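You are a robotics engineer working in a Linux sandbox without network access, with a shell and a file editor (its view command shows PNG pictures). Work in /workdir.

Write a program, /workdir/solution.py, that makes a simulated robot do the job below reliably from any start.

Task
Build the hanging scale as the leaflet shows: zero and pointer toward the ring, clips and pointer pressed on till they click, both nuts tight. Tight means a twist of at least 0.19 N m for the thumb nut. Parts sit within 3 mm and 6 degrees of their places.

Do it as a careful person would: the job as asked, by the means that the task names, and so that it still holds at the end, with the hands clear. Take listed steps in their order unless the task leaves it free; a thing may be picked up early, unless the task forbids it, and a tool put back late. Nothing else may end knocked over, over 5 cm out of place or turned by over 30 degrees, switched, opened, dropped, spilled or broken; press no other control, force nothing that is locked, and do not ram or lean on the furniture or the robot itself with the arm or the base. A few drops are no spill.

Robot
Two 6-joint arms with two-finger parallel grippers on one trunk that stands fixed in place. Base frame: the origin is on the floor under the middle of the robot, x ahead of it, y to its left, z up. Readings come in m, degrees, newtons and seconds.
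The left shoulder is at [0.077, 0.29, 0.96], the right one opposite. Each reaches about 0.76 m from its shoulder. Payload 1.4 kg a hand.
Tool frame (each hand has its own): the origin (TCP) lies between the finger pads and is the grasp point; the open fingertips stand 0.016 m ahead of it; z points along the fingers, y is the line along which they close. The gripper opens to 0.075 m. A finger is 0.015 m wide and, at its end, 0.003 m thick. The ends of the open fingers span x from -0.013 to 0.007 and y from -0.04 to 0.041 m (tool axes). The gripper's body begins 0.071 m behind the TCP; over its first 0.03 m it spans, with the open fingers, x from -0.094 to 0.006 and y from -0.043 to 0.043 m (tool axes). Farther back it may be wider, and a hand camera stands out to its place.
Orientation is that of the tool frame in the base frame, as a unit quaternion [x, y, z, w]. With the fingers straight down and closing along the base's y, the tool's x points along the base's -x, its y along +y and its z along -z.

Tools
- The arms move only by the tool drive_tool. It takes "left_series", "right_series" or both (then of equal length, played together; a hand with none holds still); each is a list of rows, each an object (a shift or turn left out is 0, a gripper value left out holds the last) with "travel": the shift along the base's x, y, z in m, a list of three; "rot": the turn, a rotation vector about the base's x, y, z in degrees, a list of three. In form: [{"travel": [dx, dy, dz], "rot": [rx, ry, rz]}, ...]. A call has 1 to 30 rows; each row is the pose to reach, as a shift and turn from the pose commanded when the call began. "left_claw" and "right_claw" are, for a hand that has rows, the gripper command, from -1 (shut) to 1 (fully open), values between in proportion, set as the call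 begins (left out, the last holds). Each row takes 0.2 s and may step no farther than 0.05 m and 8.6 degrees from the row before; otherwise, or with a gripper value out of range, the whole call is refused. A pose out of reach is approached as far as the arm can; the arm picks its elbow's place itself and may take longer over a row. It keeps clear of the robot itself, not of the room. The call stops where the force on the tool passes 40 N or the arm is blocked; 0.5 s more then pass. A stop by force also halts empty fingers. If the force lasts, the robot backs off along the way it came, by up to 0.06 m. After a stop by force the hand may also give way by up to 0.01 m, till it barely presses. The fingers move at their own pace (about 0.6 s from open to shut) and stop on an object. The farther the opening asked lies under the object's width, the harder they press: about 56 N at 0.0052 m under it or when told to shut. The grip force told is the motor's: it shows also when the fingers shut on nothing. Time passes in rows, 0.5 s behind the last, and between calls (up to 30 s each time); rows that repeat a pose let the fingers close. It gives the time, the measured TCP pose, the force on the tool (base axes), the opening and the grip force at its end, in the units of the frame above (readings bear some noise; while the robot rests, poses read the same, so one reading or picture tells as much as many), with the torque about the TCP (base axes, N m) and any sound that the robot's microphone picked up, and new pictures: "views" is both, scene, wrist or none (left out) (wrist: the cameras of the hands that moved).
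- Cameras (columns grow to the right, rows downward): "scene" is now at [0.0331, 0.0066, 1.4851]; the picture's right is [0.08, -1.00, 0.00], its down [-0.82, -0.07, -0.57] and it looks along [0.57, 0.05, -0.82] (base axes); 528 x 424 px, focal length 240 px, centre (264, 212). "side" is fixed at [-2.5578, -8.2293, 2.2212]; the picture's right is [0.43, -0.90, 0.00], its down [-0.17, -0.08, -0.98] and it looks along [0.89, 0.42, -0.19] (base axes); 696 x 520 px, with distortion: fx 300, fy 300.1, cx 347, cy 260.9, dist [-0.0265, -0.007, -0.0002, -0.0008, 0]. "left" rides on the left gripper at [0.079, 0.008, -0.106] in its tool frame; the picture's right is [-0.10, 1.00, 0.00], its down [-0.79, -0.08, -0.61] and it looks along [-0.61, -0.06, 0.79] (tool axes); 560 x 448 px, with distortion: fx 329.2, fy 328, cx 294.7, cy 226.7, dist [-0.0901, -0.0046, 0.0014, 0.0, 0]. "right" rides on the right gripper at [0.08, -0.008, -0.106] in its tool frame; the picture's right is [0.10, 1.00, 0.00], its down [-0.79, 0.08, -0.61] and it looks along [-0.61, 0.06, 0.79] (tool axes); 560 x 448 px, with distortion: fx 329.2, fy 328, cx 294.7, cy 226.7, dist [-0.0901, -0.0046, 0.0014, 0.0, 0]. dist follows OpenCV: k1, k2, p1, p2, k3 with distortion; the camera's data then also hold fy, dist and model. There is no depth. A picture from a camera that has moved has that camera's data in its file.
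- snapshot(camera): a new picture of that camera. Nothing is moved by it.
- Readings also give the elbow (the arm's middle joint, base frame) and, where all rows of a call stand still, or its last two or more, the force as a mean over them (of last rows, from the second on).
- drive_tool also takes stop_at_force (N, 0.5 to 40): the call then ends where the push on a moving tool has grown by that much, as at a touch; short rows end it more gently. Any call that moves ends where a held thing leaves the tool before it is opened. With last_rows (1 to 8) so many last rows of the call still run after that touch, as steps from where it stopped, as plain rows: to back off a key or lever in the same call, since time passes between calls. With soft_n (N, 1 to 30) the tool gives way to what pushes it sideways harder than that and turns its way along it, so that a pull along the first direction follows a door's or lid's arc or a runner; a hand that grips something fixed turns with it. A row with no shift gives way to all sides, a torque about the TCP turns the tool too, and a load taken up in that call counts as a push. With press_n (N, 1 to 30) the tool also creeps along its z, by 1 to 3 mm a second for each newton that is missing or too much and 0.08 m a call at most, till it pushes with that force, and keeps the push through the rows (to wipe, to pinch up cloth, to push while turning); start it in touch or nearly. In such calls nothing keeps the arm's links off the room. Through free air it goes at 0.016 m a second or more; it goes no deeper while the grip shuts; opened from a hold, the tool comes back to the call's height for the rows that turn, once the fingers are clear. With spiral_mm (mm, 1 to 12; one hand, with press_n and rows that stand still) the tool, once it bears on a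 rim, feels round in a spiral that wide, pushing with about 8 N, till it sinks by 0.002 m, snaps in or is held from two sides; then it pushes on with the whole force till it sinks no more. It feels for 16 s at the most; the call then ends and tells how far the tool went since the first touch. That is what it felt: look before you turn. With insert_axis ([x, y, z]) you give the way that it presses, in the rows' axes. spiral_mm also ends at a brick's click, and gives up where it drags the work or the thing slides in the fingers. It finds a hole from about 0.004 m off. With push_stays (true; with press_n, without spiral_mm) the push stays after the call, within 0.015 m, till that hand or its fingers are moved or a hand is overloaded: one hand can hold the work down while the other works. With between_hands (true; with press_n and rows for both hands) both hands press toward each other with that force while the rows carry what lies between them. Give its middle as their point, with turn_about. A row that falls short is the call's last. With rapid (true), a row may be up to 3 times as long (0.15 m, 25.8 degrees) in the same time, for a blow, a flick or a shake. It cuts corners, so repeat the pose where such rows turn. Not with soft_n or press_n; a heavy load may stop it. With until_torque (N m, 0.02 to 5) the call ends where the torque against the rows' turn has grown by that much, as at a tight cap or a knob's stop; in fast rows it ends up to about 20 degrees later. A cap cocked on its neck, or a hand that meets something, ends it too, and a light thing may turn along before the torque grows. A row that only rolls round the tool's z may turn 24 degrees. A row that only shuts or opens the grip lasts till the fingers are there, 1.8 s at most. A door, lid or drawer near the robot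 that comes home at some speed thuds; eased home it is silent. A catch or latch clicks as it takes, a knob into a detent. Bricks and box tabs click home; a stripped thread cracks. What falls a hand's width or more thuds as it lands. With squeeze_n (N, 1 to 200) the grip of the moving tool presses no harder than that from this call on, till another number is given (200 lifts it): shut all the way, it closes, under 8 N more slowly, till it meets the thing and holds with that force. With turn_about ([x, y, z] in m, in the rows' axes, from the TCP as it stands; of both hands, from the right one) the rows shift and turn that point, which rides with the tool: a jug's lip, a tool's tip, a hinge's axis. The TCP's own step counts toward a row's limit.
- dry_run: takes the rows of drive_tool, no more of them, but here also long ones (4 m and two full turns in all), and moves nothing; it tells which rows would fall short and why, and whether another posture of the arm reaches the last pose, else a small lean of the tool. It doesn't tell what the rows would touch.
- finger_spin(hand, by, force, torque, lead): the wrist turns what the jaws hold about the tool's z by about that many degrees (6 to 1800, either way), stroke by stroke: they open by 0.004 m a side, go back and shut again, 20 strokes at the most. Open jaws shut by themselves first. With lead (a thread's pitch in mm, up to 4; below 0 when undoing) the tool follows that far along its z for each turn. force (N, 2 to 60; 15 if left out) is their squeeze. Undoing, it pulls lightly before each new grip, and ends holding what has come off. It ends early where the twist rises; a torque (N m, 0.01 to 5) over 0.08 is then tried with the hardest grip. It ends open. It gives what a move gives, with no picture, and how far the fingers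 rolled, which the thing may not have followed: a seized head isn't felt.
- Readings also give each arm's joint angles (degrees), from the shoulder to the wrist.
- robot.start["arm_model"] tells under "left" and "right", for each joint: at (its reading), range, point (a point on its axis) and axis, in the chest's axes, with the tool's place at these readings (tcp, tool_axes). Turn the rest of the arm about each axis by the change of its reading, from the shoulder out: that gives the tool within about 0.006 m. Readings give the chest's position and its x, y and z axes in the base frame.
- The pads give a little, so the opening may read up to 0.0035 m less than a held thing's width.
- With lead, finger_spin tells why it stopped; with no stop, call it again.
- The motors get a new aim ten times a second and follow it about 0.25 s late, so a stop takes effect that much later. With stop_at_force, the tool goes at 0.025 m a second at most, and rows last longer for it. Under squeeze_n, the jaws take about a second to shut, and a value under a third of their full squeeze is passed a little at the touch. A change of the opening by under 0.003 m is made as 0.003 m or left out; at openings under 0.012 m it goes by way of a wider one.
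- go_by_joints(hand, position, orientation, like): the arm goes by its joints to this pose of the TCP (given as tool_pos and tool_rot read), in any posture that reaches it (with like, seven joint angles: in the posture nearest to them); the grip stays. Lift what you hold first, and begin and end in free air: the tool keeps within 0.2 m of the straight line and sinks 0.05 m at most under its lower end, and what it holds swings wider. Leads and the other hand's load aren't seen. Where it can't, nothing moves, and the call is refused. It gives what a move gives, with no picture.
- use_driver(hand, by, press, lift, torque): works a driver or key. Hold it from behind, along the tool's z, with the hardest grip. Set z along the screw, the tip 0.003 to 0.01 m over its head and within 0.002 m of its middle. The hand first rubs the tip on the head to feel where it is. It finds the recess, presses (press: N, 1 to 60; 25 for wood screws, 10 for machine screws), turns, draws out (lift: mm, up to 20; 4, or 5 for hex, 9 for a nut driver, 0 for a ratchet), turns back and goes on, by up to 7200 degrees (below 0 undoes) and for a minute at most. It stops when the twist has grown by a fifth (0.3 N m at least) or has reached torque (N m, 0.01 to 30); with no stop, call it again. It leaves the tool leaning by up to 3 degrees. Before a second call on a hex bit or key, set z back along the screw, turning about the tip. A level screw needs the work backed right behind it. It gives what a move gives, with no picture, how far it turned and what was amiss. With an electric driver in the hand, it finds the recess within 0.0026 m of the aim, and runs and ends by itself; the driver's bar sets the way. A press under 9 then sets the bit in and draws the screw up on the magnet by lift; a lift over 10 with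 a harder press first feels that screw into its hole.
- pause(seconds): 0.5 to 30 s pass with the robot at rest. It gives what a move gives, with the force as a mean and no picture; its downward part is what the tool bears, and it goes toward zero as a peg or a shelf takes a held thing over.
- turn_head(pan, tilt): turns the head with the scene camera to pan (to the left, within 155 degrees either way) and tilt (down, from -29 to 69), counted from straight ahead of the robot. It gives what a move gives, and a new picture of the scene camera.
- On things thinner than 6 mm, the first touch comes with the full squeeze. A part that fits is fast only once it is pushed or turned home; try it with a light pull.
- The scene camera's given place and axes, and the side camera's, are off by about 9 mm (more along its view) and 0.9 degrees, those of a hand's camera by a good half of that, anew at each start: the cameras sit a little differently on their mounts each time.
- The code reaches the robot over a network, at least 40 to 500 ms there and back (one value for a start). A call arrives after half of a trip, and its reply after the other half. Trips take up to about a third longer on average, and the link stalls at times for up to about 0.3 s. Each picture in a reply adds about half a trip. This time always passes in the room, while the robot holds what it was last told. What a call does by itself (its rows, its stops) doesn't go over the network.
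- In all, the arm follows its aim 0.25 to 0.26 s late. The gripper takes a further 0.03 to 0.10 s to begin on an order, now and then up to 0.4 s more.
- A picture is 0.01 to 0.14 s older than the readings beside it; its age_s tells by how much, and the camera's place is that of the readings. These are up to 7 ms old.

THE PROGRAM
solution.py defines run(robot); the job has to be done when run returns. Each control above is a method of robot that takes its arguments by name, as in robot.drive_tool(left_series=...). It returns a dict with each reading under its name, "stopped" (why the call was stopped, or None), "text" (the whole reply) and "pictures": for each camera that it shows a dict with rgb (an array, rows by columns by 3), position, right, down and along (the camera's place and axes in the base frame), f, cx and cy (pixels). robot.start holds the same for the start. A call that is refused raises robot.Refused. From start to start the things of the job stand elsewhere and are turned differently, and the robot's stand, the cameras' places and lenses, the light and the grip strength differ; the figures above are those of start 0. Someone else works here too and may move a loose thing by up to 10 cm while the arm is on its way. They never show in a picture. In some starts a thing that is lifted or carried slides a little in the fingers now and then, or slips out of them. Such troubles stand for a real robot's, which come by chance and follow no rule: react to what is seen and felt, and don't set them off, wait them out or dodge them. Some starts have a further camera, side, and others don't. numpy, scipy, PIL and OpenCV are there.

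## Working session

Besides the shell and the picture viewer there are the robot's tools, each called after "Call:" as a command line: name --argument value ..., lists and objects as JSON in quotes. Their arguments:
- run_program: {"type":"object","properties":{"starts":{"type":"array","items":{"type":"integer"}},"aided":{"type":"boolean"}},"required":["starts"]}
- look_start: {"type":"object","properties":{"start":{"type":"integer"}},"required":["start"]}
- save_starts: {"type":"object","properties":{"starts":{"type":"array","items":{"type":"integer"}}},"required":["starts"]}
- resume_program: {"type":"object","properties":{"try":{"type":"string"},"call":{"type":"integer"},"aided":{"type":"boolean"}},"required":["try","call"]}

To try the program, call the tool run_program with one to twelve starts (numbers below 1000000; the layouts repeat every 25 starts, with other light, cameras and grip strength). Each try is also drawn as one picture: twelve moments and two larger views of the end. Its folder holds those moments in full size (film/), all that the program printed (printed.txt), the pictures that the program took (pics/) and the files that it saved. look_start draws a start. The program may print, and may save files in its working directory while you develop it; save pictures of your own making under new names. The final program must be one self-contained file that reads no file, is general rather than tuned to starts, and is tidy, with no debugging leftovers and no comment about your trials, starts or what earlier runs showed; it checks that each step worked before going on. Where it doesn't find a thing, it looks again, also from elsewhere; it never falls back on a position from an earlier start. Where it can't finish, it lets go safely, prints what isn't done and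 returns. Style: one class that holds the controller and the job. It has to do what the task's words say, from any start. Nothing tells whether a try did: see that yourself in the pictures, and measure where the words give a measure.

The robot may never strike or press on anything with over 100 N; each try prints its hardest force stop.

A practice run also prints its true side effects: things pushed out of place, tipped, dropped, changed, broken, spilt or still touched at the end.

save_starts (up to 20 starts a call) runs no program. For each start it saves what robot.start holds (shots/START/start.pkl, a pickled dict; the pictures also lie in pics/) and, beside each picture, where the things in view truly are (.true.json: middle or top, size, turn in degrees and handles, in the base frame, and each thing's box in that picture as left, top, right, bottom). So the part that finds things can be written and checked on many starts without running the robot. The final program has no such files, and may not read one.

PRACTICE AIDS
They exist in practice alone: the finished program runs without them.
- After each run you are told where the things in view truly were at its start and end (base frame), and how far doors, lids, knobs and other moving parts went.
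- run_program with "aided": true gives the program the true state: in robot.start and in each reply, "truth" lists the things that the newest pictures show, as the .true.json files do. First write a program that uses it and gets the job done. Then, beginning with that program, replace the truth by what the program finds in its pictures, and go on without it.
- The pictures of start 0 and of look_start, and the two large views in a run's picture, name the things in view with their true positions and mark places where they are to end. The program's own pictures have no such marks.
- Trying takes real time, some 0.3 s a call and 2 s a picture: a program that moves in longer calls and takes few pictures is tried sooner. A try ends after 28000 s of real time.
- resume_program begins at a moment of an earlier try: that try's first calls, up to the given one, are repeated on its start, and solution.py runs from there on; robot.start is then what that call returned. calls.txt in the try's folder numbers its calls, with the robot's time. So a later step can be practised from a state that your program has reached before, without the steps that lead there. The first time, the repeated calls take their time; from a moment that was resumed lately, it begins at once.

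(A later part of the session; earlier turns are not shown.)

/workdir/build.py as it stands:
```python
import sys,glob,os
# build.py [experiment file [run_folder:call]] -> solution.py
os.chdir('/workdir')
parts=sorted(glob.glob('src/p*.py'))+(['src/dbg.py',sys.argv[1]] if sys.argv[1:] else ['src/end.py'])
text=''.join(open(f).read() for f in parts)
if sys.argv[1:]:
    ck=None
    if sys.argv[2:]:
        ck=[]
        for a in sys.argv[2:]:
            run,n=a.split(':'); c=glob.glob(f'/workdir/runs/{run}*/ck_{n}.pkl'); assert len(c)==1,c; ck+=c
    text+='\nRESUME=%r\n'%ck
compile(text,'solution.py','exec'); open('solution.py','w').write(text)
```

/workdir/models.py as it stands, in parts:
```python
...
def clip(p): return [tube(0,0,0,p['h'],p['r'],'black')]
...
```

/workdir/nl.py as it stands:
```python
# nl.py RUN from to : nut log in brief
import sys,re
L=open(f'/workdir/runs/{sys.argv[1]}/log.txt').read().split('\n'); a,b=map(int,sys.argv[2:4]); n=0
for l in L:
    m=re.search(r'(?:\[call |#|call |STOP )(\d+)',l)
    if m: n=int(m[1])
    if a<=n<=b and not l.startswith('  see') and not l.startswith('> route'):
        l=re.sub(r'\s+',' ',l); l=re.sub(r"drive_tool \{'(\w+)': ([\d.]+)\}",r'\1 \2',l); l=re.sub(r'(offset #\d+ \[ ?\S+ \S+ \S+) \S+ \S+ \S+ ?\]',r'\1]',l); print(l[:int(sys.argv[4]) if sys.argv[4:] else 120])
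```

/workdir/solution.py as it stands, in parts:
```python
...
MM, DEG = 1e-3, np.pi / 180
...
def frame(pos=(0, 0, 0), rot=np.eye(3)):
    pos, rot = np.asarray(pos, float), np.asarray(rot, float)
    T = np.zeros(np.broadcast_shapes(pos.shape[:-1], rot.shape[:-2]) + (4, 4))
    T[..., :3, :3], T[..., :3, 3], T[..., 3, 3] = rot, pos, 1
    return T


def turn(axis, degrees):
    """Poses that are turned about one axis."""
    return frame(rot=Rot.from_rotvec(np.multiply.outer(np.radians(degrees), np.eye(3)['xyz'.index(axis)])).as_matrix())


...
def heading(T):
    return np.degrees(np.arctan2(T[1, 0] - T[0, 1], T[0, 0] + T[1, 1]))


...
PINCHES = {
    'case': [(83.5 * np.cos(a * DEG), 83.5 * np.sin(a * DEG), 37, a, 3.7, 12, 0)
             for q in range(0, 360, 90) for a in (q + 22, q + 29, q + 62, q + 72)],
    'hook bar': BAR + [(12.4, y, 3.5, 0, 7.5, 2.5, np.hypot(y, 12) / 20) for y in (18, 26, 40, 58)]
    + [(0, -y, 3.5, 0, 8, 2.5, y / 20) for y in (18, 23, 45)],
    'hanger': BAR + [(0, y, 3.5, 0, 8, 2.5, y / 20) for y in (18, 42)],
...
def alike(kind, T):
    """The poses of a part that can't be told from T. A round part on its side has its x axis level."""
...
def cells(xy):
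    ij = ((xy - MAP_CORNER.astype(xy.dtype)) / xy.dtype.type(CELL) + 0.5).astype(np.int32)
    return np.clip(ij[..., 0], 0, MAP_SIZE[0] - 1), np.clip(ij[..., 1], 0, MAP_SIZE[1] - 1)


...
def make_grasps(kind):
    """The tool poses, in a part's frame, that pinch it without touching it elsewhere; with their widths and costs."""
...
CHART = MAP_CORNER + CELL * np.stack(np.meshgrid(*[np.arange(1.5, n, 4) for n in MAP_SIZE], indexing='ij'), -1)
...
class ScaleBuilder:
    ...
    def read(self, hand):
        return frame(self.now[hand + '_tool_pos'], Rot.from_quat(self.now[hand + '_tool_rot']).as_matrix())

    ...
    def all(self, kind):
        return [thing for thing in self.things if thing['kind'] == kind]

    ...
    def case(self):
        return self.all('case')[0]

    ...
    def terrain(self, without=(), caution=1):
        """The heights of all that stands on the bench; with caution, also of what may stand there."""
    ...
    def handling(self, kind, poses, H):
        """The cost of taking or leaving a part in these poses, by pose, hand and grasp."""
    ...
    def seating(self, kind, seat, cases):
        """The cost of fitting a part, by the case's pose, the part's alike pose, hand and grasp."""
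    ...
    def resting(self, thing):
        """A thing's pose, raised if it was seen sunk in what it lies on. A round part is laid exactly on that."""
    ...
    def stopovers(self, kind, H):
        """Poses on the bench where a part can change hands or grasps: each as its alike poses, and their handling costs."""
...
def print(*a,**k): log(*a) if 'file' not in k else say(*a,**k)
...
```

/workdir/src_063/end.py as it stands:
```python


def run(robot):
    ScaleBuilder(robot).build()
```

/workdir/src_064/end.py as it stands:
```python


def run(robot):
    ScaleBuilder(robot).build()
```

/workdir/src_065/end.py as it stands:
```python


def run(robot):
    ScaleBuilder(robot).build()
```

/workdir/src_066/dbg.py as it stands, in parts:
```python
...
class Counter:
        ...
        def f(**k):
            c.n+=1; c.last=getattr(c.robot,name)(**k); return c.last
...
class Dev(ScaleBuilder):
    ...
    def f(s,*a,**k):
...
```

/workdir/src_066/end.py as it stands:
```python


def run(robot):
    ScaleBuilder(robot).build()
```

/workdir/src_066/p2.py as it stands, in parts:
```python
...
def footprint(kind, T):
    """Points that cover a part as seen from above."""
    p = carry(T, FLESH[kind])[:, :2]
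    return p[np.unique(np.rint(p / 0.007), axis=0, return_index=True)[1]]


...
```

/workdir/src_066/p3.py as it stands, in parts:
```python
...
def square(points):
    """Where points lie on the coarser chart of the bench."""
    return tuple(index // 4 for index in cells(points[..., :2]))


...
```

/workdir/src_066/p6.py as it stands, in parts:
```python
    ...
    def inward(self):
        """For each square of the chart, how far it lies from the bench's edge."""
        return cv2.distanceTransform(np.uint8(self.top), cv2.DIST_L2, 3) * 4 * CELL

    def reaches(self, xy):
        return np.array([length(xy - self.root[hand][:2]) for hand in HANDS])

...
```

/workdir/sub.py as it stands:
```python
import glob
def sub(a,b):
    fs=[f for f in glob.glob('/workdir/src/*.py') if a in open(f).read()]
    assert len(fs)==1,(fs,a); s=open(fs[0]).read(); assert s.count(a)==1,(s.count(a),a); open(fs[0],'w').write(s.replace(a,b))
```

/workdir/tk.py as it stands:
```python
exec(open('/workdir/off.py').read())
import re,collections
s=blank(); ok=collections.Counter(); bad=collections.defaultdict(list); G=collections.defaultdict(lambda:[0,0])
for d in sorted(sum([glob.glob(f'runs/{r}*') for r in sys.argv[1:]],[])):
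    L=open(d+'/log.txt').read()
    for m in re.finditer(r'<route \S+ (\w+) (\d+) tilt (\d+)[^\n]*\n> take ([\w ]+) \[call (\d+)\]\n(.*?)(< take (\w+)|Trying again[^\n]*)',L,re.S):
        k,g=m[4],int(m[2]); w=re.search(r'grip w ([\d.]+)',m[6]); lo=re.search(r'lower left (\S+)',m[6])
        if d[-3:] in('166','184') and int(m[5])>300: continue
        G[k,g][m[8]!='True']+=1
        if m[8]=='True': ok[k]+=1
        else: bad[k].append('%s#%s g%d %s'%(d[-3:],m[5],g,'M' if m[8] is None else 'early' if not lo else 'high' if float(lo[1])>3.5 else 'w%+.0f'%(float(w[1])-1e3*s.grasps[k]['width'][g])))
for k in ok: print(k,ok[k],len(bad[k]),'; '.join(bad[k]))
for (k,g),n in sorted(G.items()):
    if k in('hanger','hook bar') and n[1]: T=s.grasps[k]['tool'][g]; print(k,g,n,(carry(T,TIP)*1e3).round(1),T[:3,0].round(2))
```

```bash
cd /workdir && ls runs/066_start182/ck_* | tr '\n' ' '; cat hs.py | head -40; grep "add cover\|<route" runs/066_start182/log.txt | tail -62 | grep "add\|<route [0-9]" | cut -c1-70 | tr '\n' ';'; grep -n "def make_grasps" -A32 src/p3.py; grep -n "'cover'" src/p2.py | cut -c1-220
```

```text
runs/066_start182/ck_160.pkl runs/066_start182/ck_243.pkl runs/066_start182/ck_304.pkl runs/066_start182/ck_334.pkl runs/066_start182/ck_369.pkl runs/066_start182/ck_410.pkl runs/066_start182/ck_492.pkl runs/066_start182/ck_542.pkl runs/066_start182/ck_620.pkl runs/066_start182/ck_662.pkl runs/066_start182/ck_687.pkl runs/066_start182/ck_76.pkl # harness: state of a stored shot
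exec(open('/workdir/ov.py').read().split("if __name__")[0])
class Off(ScaleBuilder):
    def camera(s,v): return v['camera']
_S={}
def shots(run):
    if run not in _S:
        d=glob.glob(f'/workdir/runs/{run}*')[0]; S=pickle.load(open(d+'/shots.pkl','rb'))
        fs=[f for f in glob.glob(d+'/pics/*.png') if not os.path.basename(f).startswith('000')]; fs.sort(key=lambda f:int(os.path.basename(f).split('_')[0]))
        for i,m in enumerate(S): m['file']=fs[len(fs)-len(S)+i] if len(fs)>=len(S) else fs[i] if i<len(fs) else None
        _S[run]=S
    return _S[run]
def state(m):
    f=m['file']; j=json.load(open(f[:-4]+'.json')); j['rgb']=cv2.imread(f)[...,::-1]; v=make_view(j); v.update(m); v['fingers']=finger_solids(m['hand'],m['opening'])
    s=blank(Off); s.mount={v['hand']:v['mount']}; s.things=[]; s.bench=.74; C=[T for k,T,h,se in m['poses'] if k=='case'][0]
    for k,T,h,se in m['poses']:
        if h:
            F=[(sh,i,P) for i,(kk,P,sh) in enumerate(m['fits']) if kk==k]; T=max(F)[2] if F else T
        t=s.add(k,T); t['held']=h
        if se: t['seat']=inv(C)@T
    return s,v
def true_yaw(m):
    for t in m['truth'] or []:
        if t['name']=='scale case': return t['yaw']
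    for t in m['truth'] or []:
        if t['name']=='scale dial' and abs(t['centre'][2]-.787)<.002: return t['yaw']
add cover [665.5 354.1 752.4] h38.2 t0.0 #787;add cover [671.4 370.  752.6] h32.8 t0.0 #797;add cover [670.8 349.6 752.5] h29.1 t0.0 #805;add cover [662.4 335.6 751.9] h30.5 t0.2 #815;add cover [659.1 312.3 752.1] h35.9 t0.3 #824;add cover [666.5 327.9 751.8] h32.0 t0.1 #832;add cover [673.8 344.1 752.2] h27.2 t0.1 #840;add cover [679.2 371.6 752.3] h25.2 t0.1 #849;add cover [671.4 348.8 752.3] h28.2 t0.1 #859;add cover [660.3 340.2 752.4] h30.1 t0.2 #868;add cover [665.1 363.5 752.2] h35.6 t0.0 #878;add cover [660.4 385.  752.3] h34.7 t0.0 #890;add cover [661.7 361.4 752.1] h35.2 t0.1 #900;add cover [662.1 386.4 752. ] h36.4 t0.1 #911;add cover [652.8 380.1 751.7] h37.8 t0.2 #921;add cover [646.7 399.  752.6] h44.5 t0.1 #929;add cover [647.3 375.6 752.4] h47.8 t0.1 #940;add cover [646.  352.1 751.9] h49.9 t0.2 #950;add cover [646.8 372.  751.5] h48.7 t0.3 #958;add cover [659.8 352.3 752.2] h38.1 t0.2 #967;add cover [671.5 327.9 752.3] h28.4 t0.0 #977;111:def make_grasps(kind):
112-    """The tool poses, in a part's frame, that pinch it without touching it elsewhere; with their widths and costs."""
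113-    pitches = np.arange(-180, 180, 7.5) if kind in ROUND else np.r_[-37.5:46:7.5, 50]
114-    place = frame((0.5, 0, 0))
115-    own = height_map([(SHAPES[kind], place)], 0)
116-    tools, widths, costs = [], [], []
117-    for x, y, z, line, width, depth, cost in PINCHES[kind]:
118-        for way in (-90,) if kind in ROUND else (-90, 90):
119-            G = frame(np.array((x, y, z)) * MM) @ turn('z', line + way) @ turn('y', -pitches) @ DOWN @ frame(UP * depth * MM - TIP)
120-            if kind not in ROUND:
121-                sunk = (z - depth) * MM - (G @ (0.0067, 0, 0.016, 1))[:, 2].clip(max=(G @ (-0.004, 0, 0.016, 1))[:, 2])
122-                G[:, 2, 3] += np.maximum(sunk, 0) * (z < 10)
123-            if kind == 'case':
124-                G = G @ frame((0.004, 0, 0))
125-            for spare, shift in () if kind in ROUND else ((8, 0),) if kind == 'case' else ((4, -1.5), (4, 1.5), (11, 0)):
126-                along = frame(turn('z', line + way)[:3, 0] * shift * MM)
127-                G = G[clearance(own, place @ along @ G, gripper_points((width + spare) * MM)) > 0.3 * MM]
128-            tools.append(G)
129-            widths += [width * MM] * len(G)
130-            hidden = (inv(G)[:, 0, 3] < -0.012) & (kind != 'case') & ((kind != 'cover') | (G[:, 2, 2] < -0.95))  # by the fingers
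131-            costs += list(cost + 2.5 * hidden)
132-    return dict(tool=np.vstack(tools), width=np.array(widths), cost=np.array(costs, float))
133-
32:    'cover': [tube(0, 0, 0, 26.4, 86.3, 'blue', 78), tube(0, 0, 26.4, 30, 83.3, 'blue', 76.8), tube(0, 0, 27.4, 27.5, 76.8, 'glass')]
44:KIT = {'board': 1, 'pinion': 1, 'cover': 1, 'dial': 1, 'hook bar': 1, 'hanger': 1, 'bridge': 1, 'spring': 2, 'pointer': 1,
51:BULKY = ('board', 'dial', 'cover')  # these seldom show whole in a close view
53:TWO_WAYS = ('spring', 'bridge', 'cover')
59:    'pointer': [(0, 0, 58)], 'cover': [(0, 0, 46)], 'nut': [(-106, 0, 61.3), (106, 0, 61.3)]}.items()}
79:    'cover': [(x, 0, 5, 90, 24.4, 4, 3 * (abs(x) > 105)) for x in (-108, -102, 102, 108)],
83:HANDLES = {kind: [(r * np.cos(a), r * np.sin(a), 0) for a in np.radians(np.arange(0, 360, 20))] for kind, r in (('dial', 62), ('cover', 64))}
235:HEADINGS = {'dial': find_zero, 'cover': find_ears, 'clip': find_mouth}
```

View /workdir/runs/066_start182/film.png

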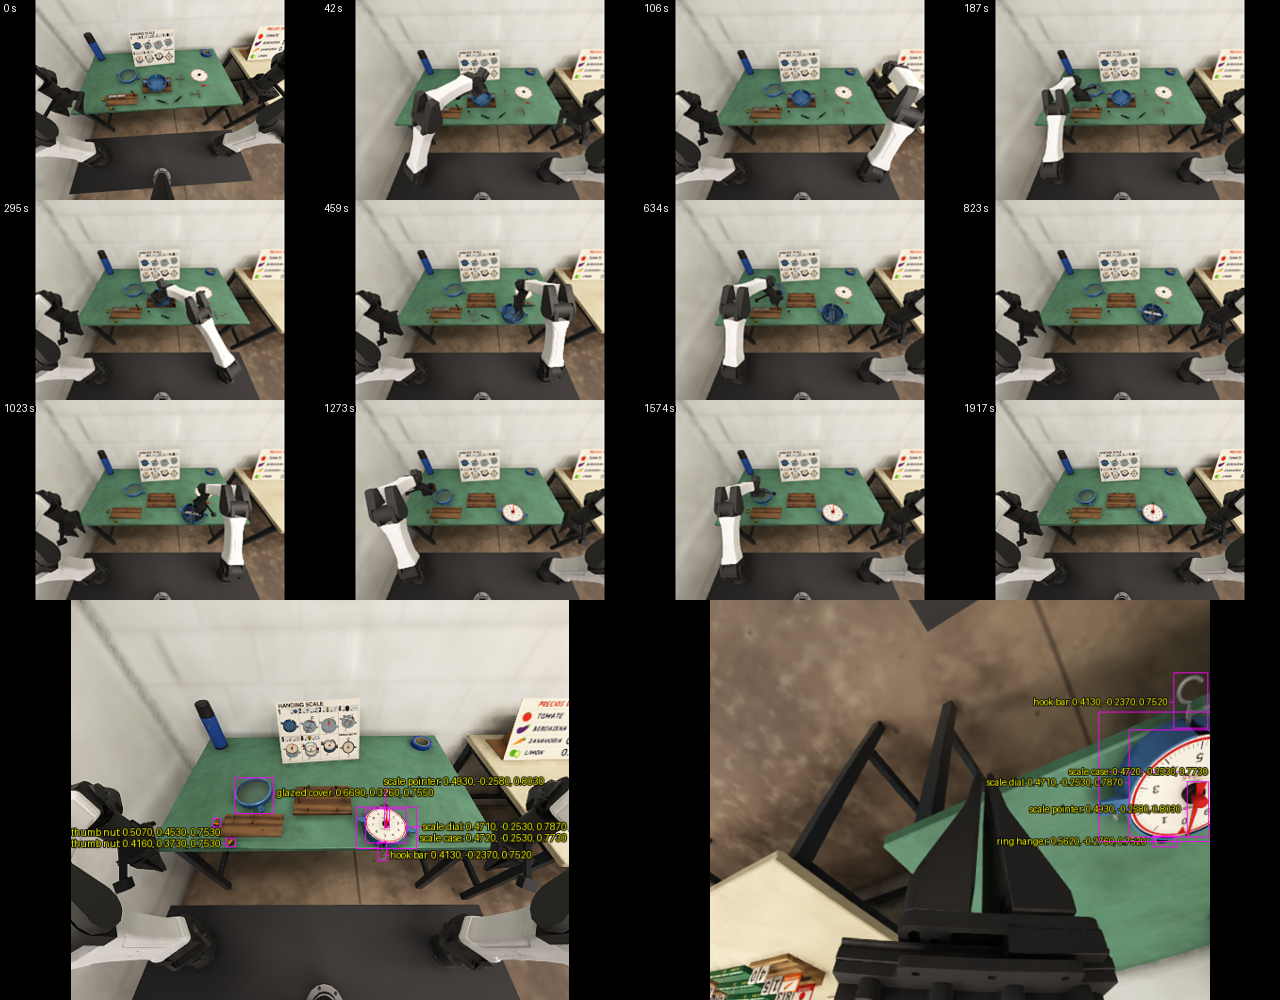

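```bash
cd /workdir && python build.py && cat > ck.py <<'EOF'
import pickle,glob,numpy as np,sys
exec(open('/workdir/solution.py').read().split('\nimport pickle, time')[0])
np.set_printoptions(precision=1,suppress=True,linewidth=200)
def load(run,n):
    d=pickle.load(open(glob.glob(f'/workdir/runs/{run}*/ck_{n}.pkl')[0],'rb'))
    s=ScaleBuilder.__new__(ScaleBuilder); s.__dict__.update(d['state']); s.grasps,s.seats,s.views={k:make_grasps(k) for k in PINCHES},{},[]
    return s
def brief(T): return '%s h%.1f'%(T[:3,3]*1e3,heading(T))
EOF
cat > t2.py <<'EOF'
from ck import *
s=load('066_start182',687); c=s.all('cover')[0]
final=s.seating('cover',0,s.case['T'][None])[0]
print('case',brief(s.case['T']),'final by hand',final.min((0,2)))
for T in (c['T'],frame((.680,.346,.7404))@turn('z',42.2),frame((.646,.352,.7404))@turn('z',49.9)):
    c['T']=T; H=s.terrain([c]); first=s.handling('cover',alike('cover',s.resting(c)),H); print('first',first.min((0,2)))
stops=s.stopovers('cover',H); print(len(stops))
for p,cost in stops: print(brief(p[0]),cost.min((0,2)))
img=np.zeros((*s.top.shape,3),np.uint8); img[s.top]=(0,80,0); img[s.bare&s.top]=(0,160,0); img[H[cells(CHART)]>s.bench+MM]=(0,0,200)
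cv2.imwrite('v/a.png',cv2.resize(img[::-1,::-1],None,fx=4,fy=4,interpolation=0))
EOF
OMP_NUM_THREADS=1 python t2.py | head -40
```

```text
case [ 468.5 -251.9  739.5] h-104.5 final by hand [inf  0.]
first [inf inf]
first [0.3 inf]
first [0.2 inf]
41
[ 510.3 -515.7  740.4] h0.0 [inf 0.7]
[ 450.2 -515.7  740.4] h0.0 [inf  1.]
[ 546.2 -467.7  740.4] h0.0 [inf 0.2]
[ 546.2 -563.8  740.4] h0.0 [inf 1.1]
[510.3 588.3 740.4] h0.0 [5.2 inf]
[570.2 564.3 740.4] h0.0 [1.2 inf]
[ 462.2 -587.8  740.4] h0.0 [inf 3.8]
[ 546.2 -491.7  740.4] h30.0 [inf 0.4]
[ 582.2 -443.8  740.4] h30.0 [inf  0.]
[ 450.2 -515.7  740.4] h30.0 [inf 0.7]
[ 510.3 -539.8  740.4] h30.0 [inf 0.9]
[510.3 588.3 740.4] h30.0 [1.4 inf]
[570.2 564.3 740.4] h30.0 [1.2 inf]
[ 462.2 -587.8  740.4] h30.0 [inf 2.9]
[ 546.2 -587.8  740.4] h30.0 [inf 1.7]
[ 546.2 -491.7  740.4] h60.0 [inf 2.1]
[ 582.2 -443.8  740.4] h60.0 [inf 2.2]
[ 450.2 -515.7  740.4] h60.0 [inf 0.7]
[ 510.3 -539.8  740.4] h60.0 [inf 2.2]
[510.3 588.3 740.4] h60.0 [1.4 inf]
[ 462.2 -587.8  740.4] h60.0 [inf 1.8]
[ 582.2 -539.8  740.4] h60.0 [inf inf]
[ 546.2 -587.8  740.4] h60.0 [inf inf]
[ 558.2 -515.7  740.4] h90.0 [inf 1.3]
[ 462.2 -563.8  740.4] h90.0 [inf 1.7]
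[ 498.2 -515.7  740.4] h90.0 [inf 1.9]
[ 522.3 -587.8  740.4] h90.0 [inf 1.5]
[546.2 612.3 740.4] h90.0 [2.1 inf]
[ 462.2 -539.8  740.4] h120.0 [inf 0.9]
[ 570.2 -491.7  740.4] h120.0 [inf 1.7]
[ 534.3 -539.8  740.4] h120.0 [inf 2.1]
[ 498.2 -587.8  740.4] h120.0 [inf 2.1]
[510.3 588.3 740.4] h120.0 [5.5 inf]
[570.2 564.3 740.4] h120.0 [inf inf]
[ 510.3 -515.7  740.4] h150.0 [inf 0.7]
```

```bash
cd /workdir && grep -n "SITE\b" src/p[1-5].py | head; grep -n "'cradle'\|'board'" src/p2.py | cut -c1-260; grep -n "def bare" -B2 -A12 src/p5.py; grep -n "def ground" -A8 src/p5.py;  grep -n "def rests" -A10 src/p*.py; grep -n "def footprint" -A6 src/p*.py; grep -n "def on_bench" -A4 src/p*.py
```

```text
src/p2.py:41:SITE = [tube(0, 0, 0, 50, 105, 'blue'), box(-135, 135, -25, 25, 0, 70, 'blue'), box(-25, 25, -150, 150, 0, 20, 'blue')]
36:    'cradle': [box(-129, 129, -80, 80, 0, 18, 'wood')] + both_sides(lambda k: [
38:    'board': [box(-130, 130, -55, 55, 0, 8, 'wood'), box(-4, 4, 8, 48, 8, 17, 'wood'), box(-89, -81, 8, 48, 8, 17, 'wood'),
44:KIT = {'board': 1, 'pinion': 1, 'cover': 1, 'dial': 1, 'hook bar': 1, 'hanger': 1, 'bridge': 1, 'spring': 2, 'pointer': 1,
51:BULKY = ('board', 'dial', 'cover')  # these seldom show whole in a close view
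152:    turns = turn('z', np.arange(0, 180 if kind in TWO_WAYS + ('case', 'board') else 360, step))
90:    def ground(self, without=()):
91-        """The heights of what loose parts may lie on."""
92-        return self.terrain(self.loose() + [self.case] * (self.site is None) + list(without), 0)
93-
94-    def confirm(self, view, thing, poses, ground):
95-        """The best fit of a part that lies about in one of these poses, flat on the bench or on something else."""
96-        kind, fits = thing['kind'], []
97-        for T in poses:
98-            heights = ground[cells(carry(T, MIDDLE[kind] + 1.3 * (POINTS[kind] - MIDDLE[kind]))[:, :2])]
src/p2.py:150:def rests(kind, step):
src/p2.py-151-    """The ways a part can lie on a level top, with its middle over the origin; headings go by so many degrees."""
src/p2.py-152-    turns = turn('z', np.arange(0, 180 if kind in TWO_WAYS + ('case', 'board') else 360, step))
src/p2.py-153-    if kind in ROUND:
src/p2.py-154-        turns = np.vstack([turns[:None if tilt % 180 else 1] @ turn('x', tilt) for tilt in ROUND[kind]])
src/p2.py-155-    poses = turns @ frame(-MIDDLE[kind])
src/p2.py-156-    poses[:, 2, 3] -= (poses[:, 2, :3] @ POINTS[kind].T).min(1) + poses[:, 2, 3]
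src/p2.py-157-    return poses
src/p2.py-158-
src/p2.py-159-
src/p2.py-160-# ---------------------------------------------------------------- finding parts by their colour and outline
src/p2.py:111:def footprint(kind, T):
src/p2.py-112-    """Points that cover a part as seen from above."""
src/p2.py-113-    p = carry(T, FLESH[kind])[:, :2]
src/p2.py-114-    return p[np.unique(np.rint(p / 0.007), axis=0, return_index=True)[1]]
src/p2.py-115-
src/p2.py-116-
src/p2.py-117-def trailed(kind, T, handle, step):
src/p5.py:4:    def on_bench(self, point, margin):
src/p5.py-5-        inward = cv2.pointPolygonTest(self.edge, (float(point[0]), float(point[1])), True)
src/p5.py-6-        return inward > margin and not self.tall[cells(point[:2])]
src/p5.py-7-
src/p5.py-8-    def chart(self, view):
```

View /workdir/v/a.png

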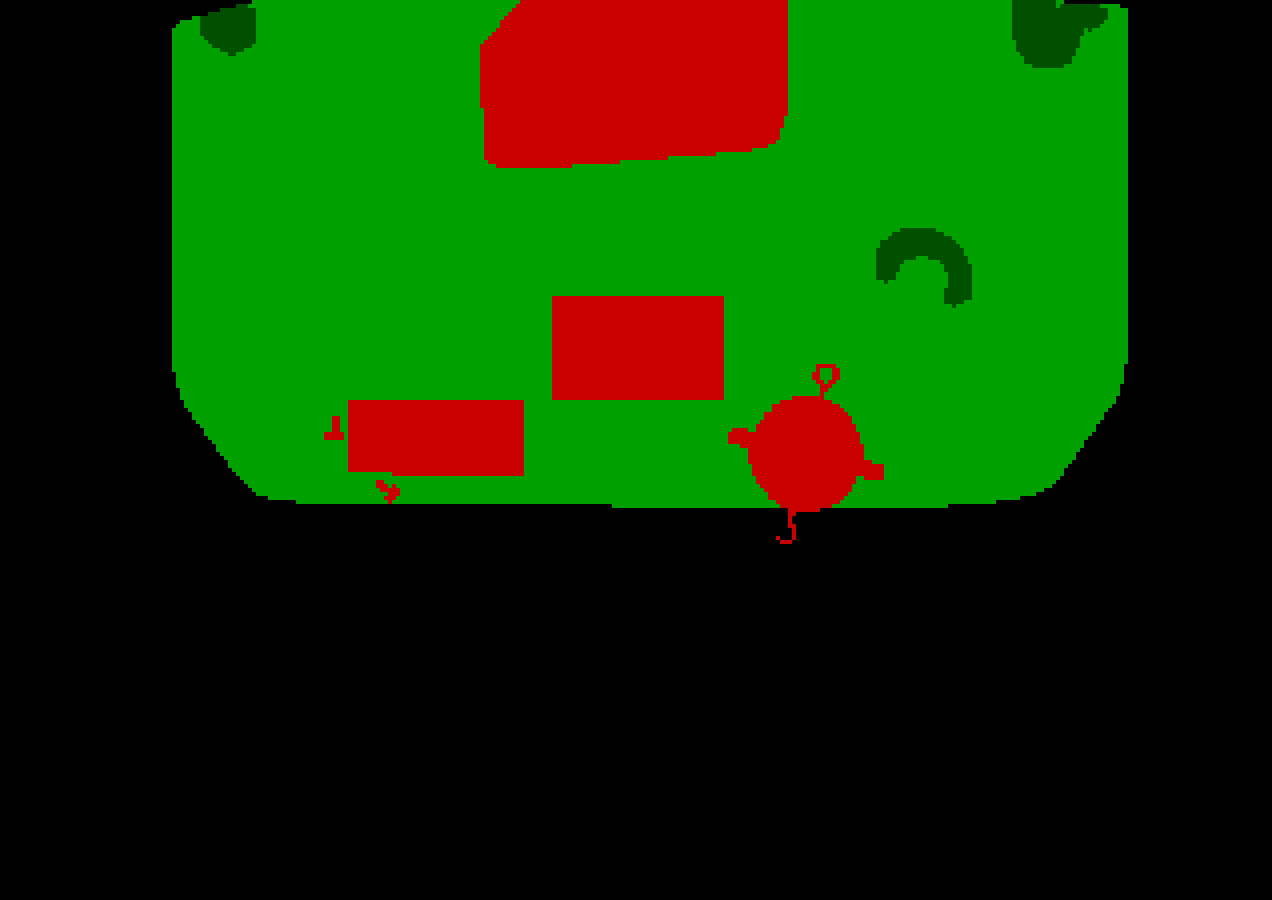

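```bash
cd /workdir && cat > e.py <<'EOF'
from sub import sub
sub('''        grid = CHART[::2, ::4][(inward[::2, ::4] > (0.055 if wide else 0.045)) & (self.reaches(CHART[::2, ::4]).min(0) < 0.58)]
        i, j = square(grid[:, None] + footprint(kind, rest))
        free = (room[i, j].min(1) > 0.014) & (self.top[i, j].mean(1) > 0.72 if wide else inward[i, j].min(1) > 0.02)
        merit, picked = np.minimum(room[i, j].min(1), 0.05) - 0.3 * (np.abs(grid[:, 1]) - 0.45).clip(0), np.zeros((0, 2))
''','''        grid = CHART[::2 - wide, ::4]
        grid = grid[(inward[square(grid)] > 0.045) & (self.reaches(grid).min(0) < 0.58)]
        i, j = square(grid[:, None] + footprint(kind, rest))
        room, shared = room[i, j].min(1), self.reaches(grid).max(0) < 0.56
        for margin, borne in ((0.014, 0.72), (0.01, 0.7), (0.005, 0.66)):  # tighter only if no place suits both hands
            free = (room > margin) & (self.top[i, j].mean(1) > borne if wide else inward[i, j].min(1) > 0.02)
            if (free & shared).any() or not wide:
                break
        merit, picked = np.minimum(room, 0.05) - 0.3 * (np.abs(grid[:, 1]) - 0.45).clip(0), np.zeros((0, 2))
''')
EOF
python e.py; python build.py; cat > t2.py <<'EOF'
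from ck import *
import time
for run in ('066_start182','066_start179','066_start194','066_start178','066_start199'):
  ns=sorted(int(f.split('ck_')[1][:-4]) for f in glob.glob(f'runs/{run}/ck_*'))
  s=load(run,ns[10]); c=s.all('cover')[0]
  final=s.seating('cover',0,s.case['T'][None])[0]
  print(run,'case',brief(s.case['T']),'final by hand',final.min((0,2)))
  H=s.terrain([c]); t=time.time()
  stops=s.stopovers('cover',H); print(len(stops),time.time()-t)
  for p,cost in stops:
    if np.isfinite(cost.min((0,2))).all(): print('  ',brief(p[0]),cost.min((0,2)))
EOF
OMP_NUM_THREADS=1 python t2.py | head -60
```

```text
066_start182 case [ 471.3 -253.4  738.8] h-104.4 final by hand [inf  0.]
42 0.30324435234069824
   [432.2 -11.7 740.4] h30.0 [2.3 3.1]
   [438.2  84.3 740.4] h30.0 [4. 4.]
   [432.2 -11.7 740.4] h60.0 [0.1 1.4]
   [432.2  12.3 740.4] h90.0 [0.  1.5]
   [432.2  12.3 740.4] h120.0 [1.4 0.1]
   [432.2 -11.7 740.4] h150.0 [3.7 1.8]
066_start179 case [ 410.4 -298.   738.2] h-44.6 final by hand [4.7 0. ]
84 0.44393467903137207
   [642.2 252.3 739.9] h30.0 [0.  5.7]
066_start194 case [ 434.3 -280.6  738.4] h-76.9 final by hand [6.3 0. ]
25 0.2377758026123047
   [426.2  12.3 740.1] h30.0 [0.6 2.2]
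   [426.2 -35.7 740.1] h60.0 [0.7 0.6]
   [426.2  12.3 740.1] h90.0 [0.  1.2]
   [426.2 -11.7 740.1] h120.0 [2.3 0. ]
   [426.2  12.3 740.1] h150.0 [2.1 0.7]
066_start178 case [439.1 -88.4 740.1] h-29.6 final by hand [0.8 0.1]
84 0.39312100410461426
   [ 420.2 -395.7  740.2] h120.0 [7.5 0. ]
   [ 468.2 -347.7  740.2] h150.0 [10.1  0. ]
066_start199 case [ 401.6 -108.6  740.5] h-104.6 final by hand [0.8 0.4]
84 0.4444243907928467
```

```bash
cd /workdir && python nl.py 066_start175 400 425 170; echo ------; python nl.py 066_start178 520 660 150 | grep -v "^ grip\|lower"| head -70
```

```text
> seek spring [call 405]
add spring [741.1 191.1 746.8] h37.5 t0.9 #407
<route inf left 0 tilt 38 from [741. 191.1 740.9] h37.5 t0.9 to None cpu 0.0
<route inf left 0 tilt 38 from [741. 191.1 740.9] h37.5 t0.9 to None cpu 0.0
> draw_near spring [call 407]
 STOP 414 drive_tool stopped in row 10 (left hand): the force on the tool passed its limit at 40 N (the readings are from after the stop); the commanded pose is now the m
 note 414 stopped in row 10 (left hand): the force on the tool passed its limit at 40 N (the readings are from after the stop); the commanded pose is now the measured one
 bear 414 [-3.5 1.9 -7. ] moved [ 81.7 -43.4 4. -1.7 -1.9 -0.3] F [-1. 0. 3.2] 
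> seek spring [call 416]
add spring [732.8 187. 746.2] h29.6 t0.4 #418
<route inf left 0 tilt 37 from [732.9 186.9 740.6] h29.6 t0.4 to None cpu 0.0
<route inf left 0 tilt 37 from [732.9 186.9 740.6] h29.6 t0.4 to None cpu 0.0
> draw_near spring [call 418]
 bear 426 [-2.5 3.1 -7. ] moved [-2.4 -2.5 -2.7 -0.4 0.5 -0.9] F [ 6.4 0.8 -2.8] 
------
< take True
> insert pointer [call 527]
 offset #529 [ 0.8 1.7 19.] true [-1.1 2.9 17. 12. 9. ]
 offset #532 [ 0.3 0.4 17.6] true [-2.3 1. 15. 12. 9. ]
 offset #536 [-2.1 -0.8 17.6] true [-4.3 0.3 15. 9. 9. ]
 offset #539 [-0.8 0.1 19.1] true [-3.2 1.2 16. 7. 9. ]
 offset #542 [-0.4 -0.9 9.2] true [-1.9 0.8 7. 7. 9. ]
 offset #546 [-1.1 -2.6 9.6] true [-3.1 -1. 7. 7. 10. ]
 offset #550 [-1.3 -3.1 9.3] true [-3.1 -1. 6. 7. 10. ]
 offset #552 [-0.6 0.1 12.3] true [-2.4 1.7 10. 7. 9. ]
 call 553 press_n 4 r [437. -85.8 820.8] F [1.3 0.7 6.4] w 14.4 56.5 
 offset #554 [-0.6 -0.6 7.1] true [-1.9 0.8 5. 7. 9. ]
 offset #557 [ 0.4 4.8 9.2] true [-0.3 4.1 8. 7. 9. ]
 offset #560 [-0.7 -0.3 10.] true [-0.9 -0.9 7. 7. 9. ]
 call 561 press_n 4 r [437.1 -90. 820.8] F [5.5 5. 8.5] w 14.4 56.2 
 offset #562 [-0.2 -1.7 5.7] true [-0.4 -1.8 5. 7. 9. ]
 call 563 drive_tool {'press_n': 7, 'spiral_mm': 3} r [438. -88.1 819.7] F [-6. -3.8 8.7] w 14.4 55.9 the right tool went since the first touch: [0.00
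 offset #564 [-0.2 -0.7 4.8] true [-1.2 -0.9 4. 6. 9. ]
 offset #569 [-2.1 1. 8.7] true [-2. 1.8 5. 6. 9. ]
 offset #573 [-1.1 0.7 11.5] true [-0.5 0.5 9. 5. 9. ]
 offset #576 [-0.6 0.4 9.8] true [0.6 0.6 7. 2. 9. ]
 call 577 press_n 4 r [437.7 -90.2 821.3] F [5.7 5.2 6.3] w 14.4 56.3 
 offset #578 [-1.7 -1.5 7.2] true [-0.8 -2.3 5. 2. 9. ]
 offset #581 [ 1. 2.2 8.9] true [2.9 1. 8. 2. 9. ]
 offset #585 [-0.1 -0.4 10.4] true [ 1.6 -0.9 9. 2. 9. ]
 call 586 press_n 4 r [441.3 -92.4 820.3] F [5.6 4.1 6.9] w 14.4 56.6 
 offset #587 [ 2.9 -1.3 4.9] true [ 4.5 -1.5 5. 2. 8. ]
 call 588 drive_tool {'press_n': 7, 'spiral_mm': 3} r [442.3 -90.8 819.4] F [-6.6 -3.9 7.4] w 14.4 55.8 the right tool went since the first touch: [0.
 offset #589 [ 3. 0.2 4.1] true [ 4. -0.6 4. 2. 8. ]
 offset #594 [-0.4 1.9 10.] true [0.4 1.9 7. 2. 9. ]
 offset #597 [-0.6 -1.6 10.3] true [ 0.1 -1.6 6. 2. 9. ]
 offset #600 [ 0.1 0.7 10.5] true [1.4 0.2 8. 2. 9. ]
 offset #604 [-0.2 -0.3 10.4] true [ 0.5 -0.3 7. 2. 9. ]
 call 605 press_n 4 r [439.7 -88.7 814.4] F [5.3 4.4 7.6] w 14.4 56.4 
 offset #606 [ 0.1 -0.2 0.7] true [ 1.3 0.1 -1. 2. 9. ]
< insert None
 bear 607 [ -0. -0. -10.] moved [ 0.4 -0. 0.3 -0.4 0.1 0. ] F [-6.7 -5.8 5. ] 
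 bear 608 [ -0. -0. -18.] moved [-0.4 -0.8 -1. 0.1 -0.4 0. ] F [-6.3 -3.6 5.5] 
 bear 609 [ -0. -0. -26.] moved [ 0.3 -0.2 0. 0. 0.2 0.1] F [2. 2.1 5.2] 
 bear 610 [ -0. -0. -26.] moved [ 0.1 -0.2 -0. 0.1 -0.1 0. ] F [5.7 6.5 7.4] 
Trying again: the pointer does not click.
> empty_hands [call 610]
 call 611 stop_at_force 25 r [441.1 -87.7 838.1] F [ 0.3 0.5 -3. ] w 14.4 55.9 
> put pointer [call 611]
> seek_case [call 620]
> draw_back [call 623]
> fit_part pointer 0 [call 623]
<route 0.6 right 239 tilt 1 from [ 470.1 -363.3 740.5] h121.6 t0.7 to None cpu 0.0
<route 0.6 right 239 tilt 1 from [ 470.1 -363.3 740.5] h121.6 t0.7 to None cpu 0.0
> take pointer [call 623]
< take True
> insert pointer [call 633]
 offset #636 [ 2.1 -1.8 21.7] true [ 5.8 -0.5 27. 7. 17. ]
 offset #638 [ 0.8 -0.8 17.6] true [ 4. 0.7 22. 7. 17. ]
 offset #642 [-0.1 0.9 17.4] true [ 3.6 2. 23. 5. 17. ]
 offset #645 [-1.6 -0.1 11.3] true [ 1.9 1. 16. 5. 17. ]
 offset #649 [-1.3 -0.2 10.5] true [ 2.4 0.2 16. 5. 17. ]
 offset #653 [-0.2 0.9 12.3] true [ 3.2 0.7 17. 5. 17. ]
 offset #655 [-0.6 0.8 12.3] true [ 3.2 0.7 17. 5. 17. ]
 offset #659 [ 0.8 -0.1 14.1] true [ 4.6 0.3 19. 5. 17. ]
```

```bash
cd /workdir; diff <(cat src_066/p*.py) <(cat src/p*.py) | head -30; python nl.py 066_start178 660 800 150 | grep -v "^ grip\|lower"| grep -v "^ offset" | head -30; python nl.py 066_start178 505 530 150 | head -20; grep -n "'pointer'" src/p2.py | cut -c1-250
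```

```text
1419c1419,1420
<         grid = CHART[::2, ::4][(inward[::2, ::4] > (0.055 if wide else 0.045)) & (self.reaches(CHART[::2, ::4]).min(0) < 0.58)]
---
>         grid = CHART[::2 - wide, ::4]
>         grid = grid[(inward[square(grid)] > 0.045) & (self.reaches(grid).min(0) < 0.58)]
1421,1422c1422,1427
<         free = (room[i, j].min(1) > 0.014) & (self.top[i, j].mean(1) > 0.72 if wide else inward[i, j].min(1) > 0.02)
<         merit, picked = np.minimum(room[i, j].min(1), 0.05) - 0.3 * (np.abs(grid[:, 1]) - 0.45).clip(0), np.zeros((0, 2))
---
>         room, shared = room[i, j].min(1), self.reaches(grid).max(0) < 0.56
>         for margin, borne in ((0.014, 0.72), (0.01, 0.7), (0.005, 0.66)):  # tighter only if no place suits both hands
>             free = (room > margin) & (self.top[i, j].mean(1) > borne if wide else inward[i, j].min(1) > 0.02)
>             if (free & shared).any() or not wide:
>                 break
>         merit, picked = np.minimum(room, 0.05) - 0.3 * (np.abs(grid[:, 1]) - 0.45).clip(0), np.zeros((0, 2))
 call 663 press_n 4 r [440.2 -91.4 819.6] F [-1.2 -0.5 8. ] w 14.6 55.9 
 call 687 press_n 4 r [438.1 -92.7 815.2] F [-5.8 -1.2 6.6] w 14.6 56.1 
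< insert None
 bear 689 [ -0. -0. -10.] moved [-0.9 0.6 0.1 0.6 0.3 0. ] F [-1.1 -2.3 5.4] 
 bear 690 [ -0. -0. -18.] moved [-0.1 -0.3 0.1 0.3 0.1 0.1] F [-1.8 -2.1 3.8] 
 bear 691 [ -0. -0. -26.] moved [-0.2 0.1 -0.1 0.1 -0.2 -0. ] F [ 2.4 -1.3 5.7] 
 bear 692 [ -0. -0. -26.] moved [ 0.3 -0. -0.3 -0.2 0.3 0.1] F [-1.9 -3.3 5.4] 
Trying again: the pointer does not click.
> empty_hands [call 692]
 call 693 stop_at_force 25 r [438.7 -93.8 839.2] F [ 3.4 0.7 -3.3] w 14.6 55.9 
> put pointer [call 693]
> seek_case [call 702]
> draw_back [call 705]
> fit_part pointer 0 [call 705]
<route 0.5 right 200 tilt 1 from [ 435.7 -316.7 740.6] h1.6 t1.2 to None cpu 0.0
<route 0.5 right 200 tilt 1 from [ 435.7 -316.7 740.6] h1.6 t1.2 to None cpu 0.0
> take pointer [call 705]
< take True
> insert pointer [call 716]
 call 738 press_n 4 r [438.1 -89.1 813.9] F [4.1 2.2 7.3] w 14.6 55.8 
< insert None
 note 740 heard: snap
 bear 740 [ -0. -0. -10.] moved [ 0.8 -0.5 -1. 0. -0.3 -0.2] F [-0.6 0.3 5.7] heard: snap
RELEASE pointer #743 est [-0.8 1. 0.2] true [ 0. 1. -1. 0. 0.]
< fit_part None
CHECKPOINT insert ('pointer', 0) 743 t=1130
> draw_back [call 743]
> fit_part cover 0 [call 743]
<route inf left 0 tilt 8 from [706.8 355.1 740.6] h97.9 t0.2 to None cpu 0.0
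<route inf left 0 tilt 8 from [706.8 355.1 740.6] h97.9 t0.2 to None cpu 0.0
 offset #505 [ 0.1 -0.3 28.9] true [ 0.5 -0.9 28.5 1. 0. ]
 offset #507 [ 0.3 0.6 21.7] true [-0.5 0.9 21.5 1. 0. ]
 offset #511 [-0.6 -0.1 19.9] true [-1.4 0.4 18.5 1. 0. ]
 call 512 press_n 4 r [436.8 -87.5 799.8] F [0.2 0.7 6.1] w 25.5 55.5 
 offset #513 [-0.5 0.3 0.] true [-1.4 0.4 0.5 1. 0. ]
< insert None
 grip w 43.3
RELEASE dial #516 est [-0.9 0.4 0.2] true [-1.4 0.4 -0.5 1. 0. ]
< fit_part None
CHECKPOINT insert ('dial', 0) 516 t=823
> draw_back [call 516]
> fit_part pointer 0 [call 516]
<route 2.2 right 251 tilt 7 from [ 562.3 -488.6 740.7] h-38.9 t1.2 to None cpu 0.0
<route 2.2 right 251 tilt 7 from [ 562.3 -488.6 740.7] h-38.9 t1.2 to None cpu 0.0
> take pointer [call 516]
 lower left -3.2 Fz 3.8
 grip w 14.6
< take True
> insert pointer [call 527]
 offset #529 [ 0.8 1.7 19.] true [-1.1 2.9 17. 12. 9. ]
30:    'pointer': [tube(0, 0, 0, 11.3, 7.8, 'red'), prism([(-3.6, 6), (3.6, 6), (0.8, 67), (-0.8, 67)], 0, 1.7, 'red'),
44:KIT = {'board': 1, 'pinion': 1, 'cover': 1, 'dial': 1, 'hook bar': 1, 'hanger': 1, 'bridge': 1, 'spring': 2, 'pointer': 1,
49:CLICKING = ('clip', 'pointer')
52:PLAYING = ('hook bar', 'hanger', 'spring', 'dial', 'pointer')  # these have play in their seats
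59:    'pointer': [(0, 0, 58)], 'cover': [(0, 0, 46)], 'nut': [(-106, 0, 61.3), (106, 0, 61.3)]}.items()}
62:         'dial': [57], 'pointer': [64], 'nut': [66]}
78:    'pointer': [(0, 0, 6.8, a, 15.6, 3.6, abs(a) / 90) for a in range(-90, 90, 15)],
```

```bash
cd /workdir && cat runs/06[3456]_*/log.txt | grep "^Trying\|^Stopped\|^While" | cut -c1-90 | sort | uniq -c | sort -rn; python tk.py 066 | tail -30 | cut -c1-200
```

```text
     13 Trying again: the hand met something, or lost its load.
      7 Trying again: the case has moved.
      7 Trying again: the arm met something on its way, or lost its load.
      5 Trying again: the cover is held the wrong way.
      3 Trying again: the pointer does not click.
      3 Stopped, as the cover could not be picked up. Not fitted: cover, nut, nut
      2 Trying again: the nut does not go on.
      2 Stopped, as the hanger could not be picked up. Not fitted: hanger, spring, spring, pinion,
      1 Trying again: the nut is not in its place.
      1 Trying again: the cover is not in its place.
      1 Trying again: the cover does not go on.
      1 Trying again: the clip has slipped.
      1 Stopped, as the spring could not be picked up. Not fitted: spring, pinion, bridge, clip, c
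      1 Stopped, as the case is lost from sight. Not fitted: nut, nut
      1 Stopped, as the case is lost from sight. Not fitted: hook bar, hanger, spring, spring, pin
      1 Stopped, as row 1 steps farther than a row can; nothing moved. Not fitted: nut, nut
      1 Stopped, as no cover found. Not fitted: cover, nut, nut
hook bar 23 0 
hanger 18 2 183#193 g60 early; 192#184 g82 early
spring 39 2 175#456 g64 early; 197#78 g43 early
nut 43 3 176#1076 g32 early; 183#982 g20 early; 185#823 g21 early
case 12 1 194#93 g183 high
pinion 16 0 
bridge 18 1 194#343 g55 early
clip 35 0 
dial 24 1 176#588 g58 early
pointer 16 0 
cover 14 1 175#767 g41 early
hanger 60 [6, 1] [23.  0.  1.] [ 1. -0. -0.]
hanger 82 [3, 1] [27.  0.  1.] [ 1. -0. -0.]
```

```bash
cd /workdir && python nl.py 066_start192 335 400 140 | grep -v "^ grip\|lower" | head -50; echo -----; python nl.py 066_start197 316 360 140 | grep -v "^ grip\|lower" | head -30
```

```text
 offset #335 [ 2.3 -2.4 53.4] true [ 1.5 -1.7 56. 0. 15. ]
 offset #337 [ 1. -1.1 49.5] true [ 0. 0. 52. 0. 15.]
 offset #339 [ 0.8 0.6 41.7] true [-0.5 1.9 44. -1. 15. ]
 offset #341 [ 0.1 -0.1 40.3] true [-1.2 0.7 43. -1. 15. ]
 call 342 press_n 4 l [390.6 -33.5 806.6] F [ 3.2 -3.4 8.5] w 19.7 56.3 
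 offset #343 [ 0.5 -1.5 25.4] true [ 0. 0. 28. -1. 14.]
 offset #348 [-2.5 -0.2 38.7] true [-0.2 1. 37. 0. 15. ]
 offset #352 [ 0.5 -0.6 39.] true [ 2.9 0.7 37. 0. 15. ]
 call 353 press_n 4 l [388.6 -36.2 806.5] F [ 2.2 -2.9 5.7] w 19.7 55.9 
 offset #354 [-0.9 -1.1 28.] true [ 1.2 -0.7 27. 0. 15. ]
 STOP 355 drive_tool stopped in row 5 (left hand): it sank and bears again, or is held from two sides; the commanded pose is now the measure
 call 355 drive_tool {'press_n': 7, 'spiral_mm': 3} l [390.3 -36.6 787.5] F [ 1.6 -2.2 1.8] w 19.4 55.9 the left tool went since the first t
 offset #356 [-2.6 -0.5 8.6] true [ 0. 0. 7. 0. 12.]
 offset #361 [-4.1 -1.1 18.8] true [ 1.2 -0.7 15. 0. 14. ]
 offset #365 [-3.9 -0.8 17.9] true [ 1.2 -0.7 14. 0. 13. ]
 offset #369 [-4. -1. 17.3] true [ 1.2 -0.7 14. 1. 13. ]
Trying again: the case has moved.
> empty_hands [call 373]
 call 374 stop_at_force 25 l [386.9 -58. 817.5] F [ 1.2 0.6 -5.4] w 19.4 56.2 
> put bridge [call 374]
> seek_case [call 382]
> draw_back [call 385]
> seek_case [call 395]
> fit_part bridge 0 [call 398]
<route 0.9 left 65 tilt 8 from [420.4 203.5 741. ] h-179.8 t0.4 to None cpu 0.0
<route 0.9 left 65 tilt 8 from [420.4 203.5 741. ] h-179.8 t0.4 to None cpu 0.0
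> take bridge [call 398]
-----
< take True
> insert spring [call 316]
 offset #318 [-1.9 -2.6 68.1] true [-67.4 -0.8 0.5 -0.5 0. ]
 offset #322 [-0.9 0.6 66.4] true [-0.7 0.7 66.5 0.5 1. ]
 offset #324 [-0.2 -0.7 15.5] true [ 0.2 -1. 14.5 -0.5 1. ]
 offset #328 [-0.5 -3.3 10.7] true [ 0.3 -3.3 10.5 -0.5 1. ]
 offset #332 [ 0.3 -2.5 13.3] true [ 0.7 -1.9 12.5 -0.5 2. ]
 offset #336 [ 0.4 -0.2 14.8] true [ 1.1 -0.5 14.5 -0.5 0. ]
 call 337 press_n 4 l [383.6 -44.9 769.9] F [-3. 3.3 4.9] w 11.8 56.6 
 offset #338 [ 0.8 3.2 6.6] true [ 1. 1.7 5.5 -0.5 4. ]
 offset #341 [ 0.3 0.6 11.2] true [ 0.6 0.3 8.5 -0.5 5. ]
 call 342 press_n 4 l [383. -45. 769.1] F [ 4.3 -4.4 7.6] w 11.8 56.7 
 offset #343 [ 0.8 2. 6.9] true [ 1. 1.7 5.5 -0.5 5. ]
 call 344 drive_tool {'press_n': 7, 'spiral_mm': 3} l [383.7 -43.4 767.4] F [-4.9 3.7 8.9] w 12.0 56.6 the left tool went since the first to
 offset #345 [ 0.6 2.9 9.] true [ 1. 1.7 5.5 -1.5 5. ]
 offset #349 [-0.6 0.6 12.4] true [-0.6 0.2 7.5 -0.5 7. ]
 offset #353 [-0.5 -2.8 13.] true [-0.5 -2. 8.5 -0.5 8. ]
 offset #357 [-0.5 -2.4 13.2] true [-0.5 -2. 8.5 -0.5 8. ]
```

```bash
cd /workdir && ls shots | tr '\n' ' '; python - <<'EOF'
import json,glob
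for n in (5,):
    seen={}
    for f in glob.glob(f'/workdir/shots/{n}/pics/*.true.json')+glob.glob(f'/workdir/shots/{n}/*.true.json'):
        d=json.load(open(f)); d=d if isinstance(d,list) else d.get('things',d)
        for t in d:
            seen[(t['name'],tuple(t.get('centre',t.get('top',[0]))))]=t
    for k,t in seen.items(): print(k,t.get('yaw'),t.get('tilt'),t.get('size'))
EOF
ls runs | grep "start\(5\|105\|130\|155\|180\)$"
```

```text
0 1 10 11 12 13 14 15 16 17 18 19 2 20 21 22 23 24 3 4 5 6 7 8 9 ('ring hanger', (0.492, -0.31, 0.748)) -88.0 0 [0.082, 0.099, 0.018]
('hook bar', (0.732, -0.233, 0.748)) -112.0 0 [0.082, 0.161, 0.017]
('coil spring', (0.472, -0.121, 0.746)) 52.0 0 [0.013, 0.111, 0.013]
('coil spring', (0.521, -0.202, 0.746)) -98.0 0 [0.013, 0.111, 0.013]
('brass pinion', (0.52, 0.195, 0.778)) -90.0 0 [0.015, 0.015, 0.06]
('bearing bridge', (0.507, 0.345, 0.76)) -89.0 0 [0.136, 0.02, 0.006]
('scale dial', (0.724, -0.463, 0.745)) 54.0 0 [0.161, 0.161, 0.011]
('glazed cover', (0.711, 0.366, 0.755)) 104.0 0 [0.238, 0.172, 0.03]
('scale pointer', (0.541, -0.474, 0.746)) 106.0 0 [0.016, 0.092, 0.012]
('push clip', (0.483, 0.225, 0.754)) 131.0 0 [0.016, 0.016, 0.012]
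('thumb nut', (0.75, 0.072, 0.753)) -46.0 90 [0.026, 0.026, 0.033]
('push clip', (0.468, 0.501, 0.746)) -165.0 0 [0.016, 0.016, 0.012]
('thumb nut', (0.48, -0.017, 0.753)) 128.0 90 [0.026, 0.026, 0.033]
('scale case', (0.625, 0.0, 0.791)) -90.0 0 [0.236, 0.171, 0.066]
003_start5
013_start5
016_start5
037_start105
039_start105
056_start130
061_start130
```

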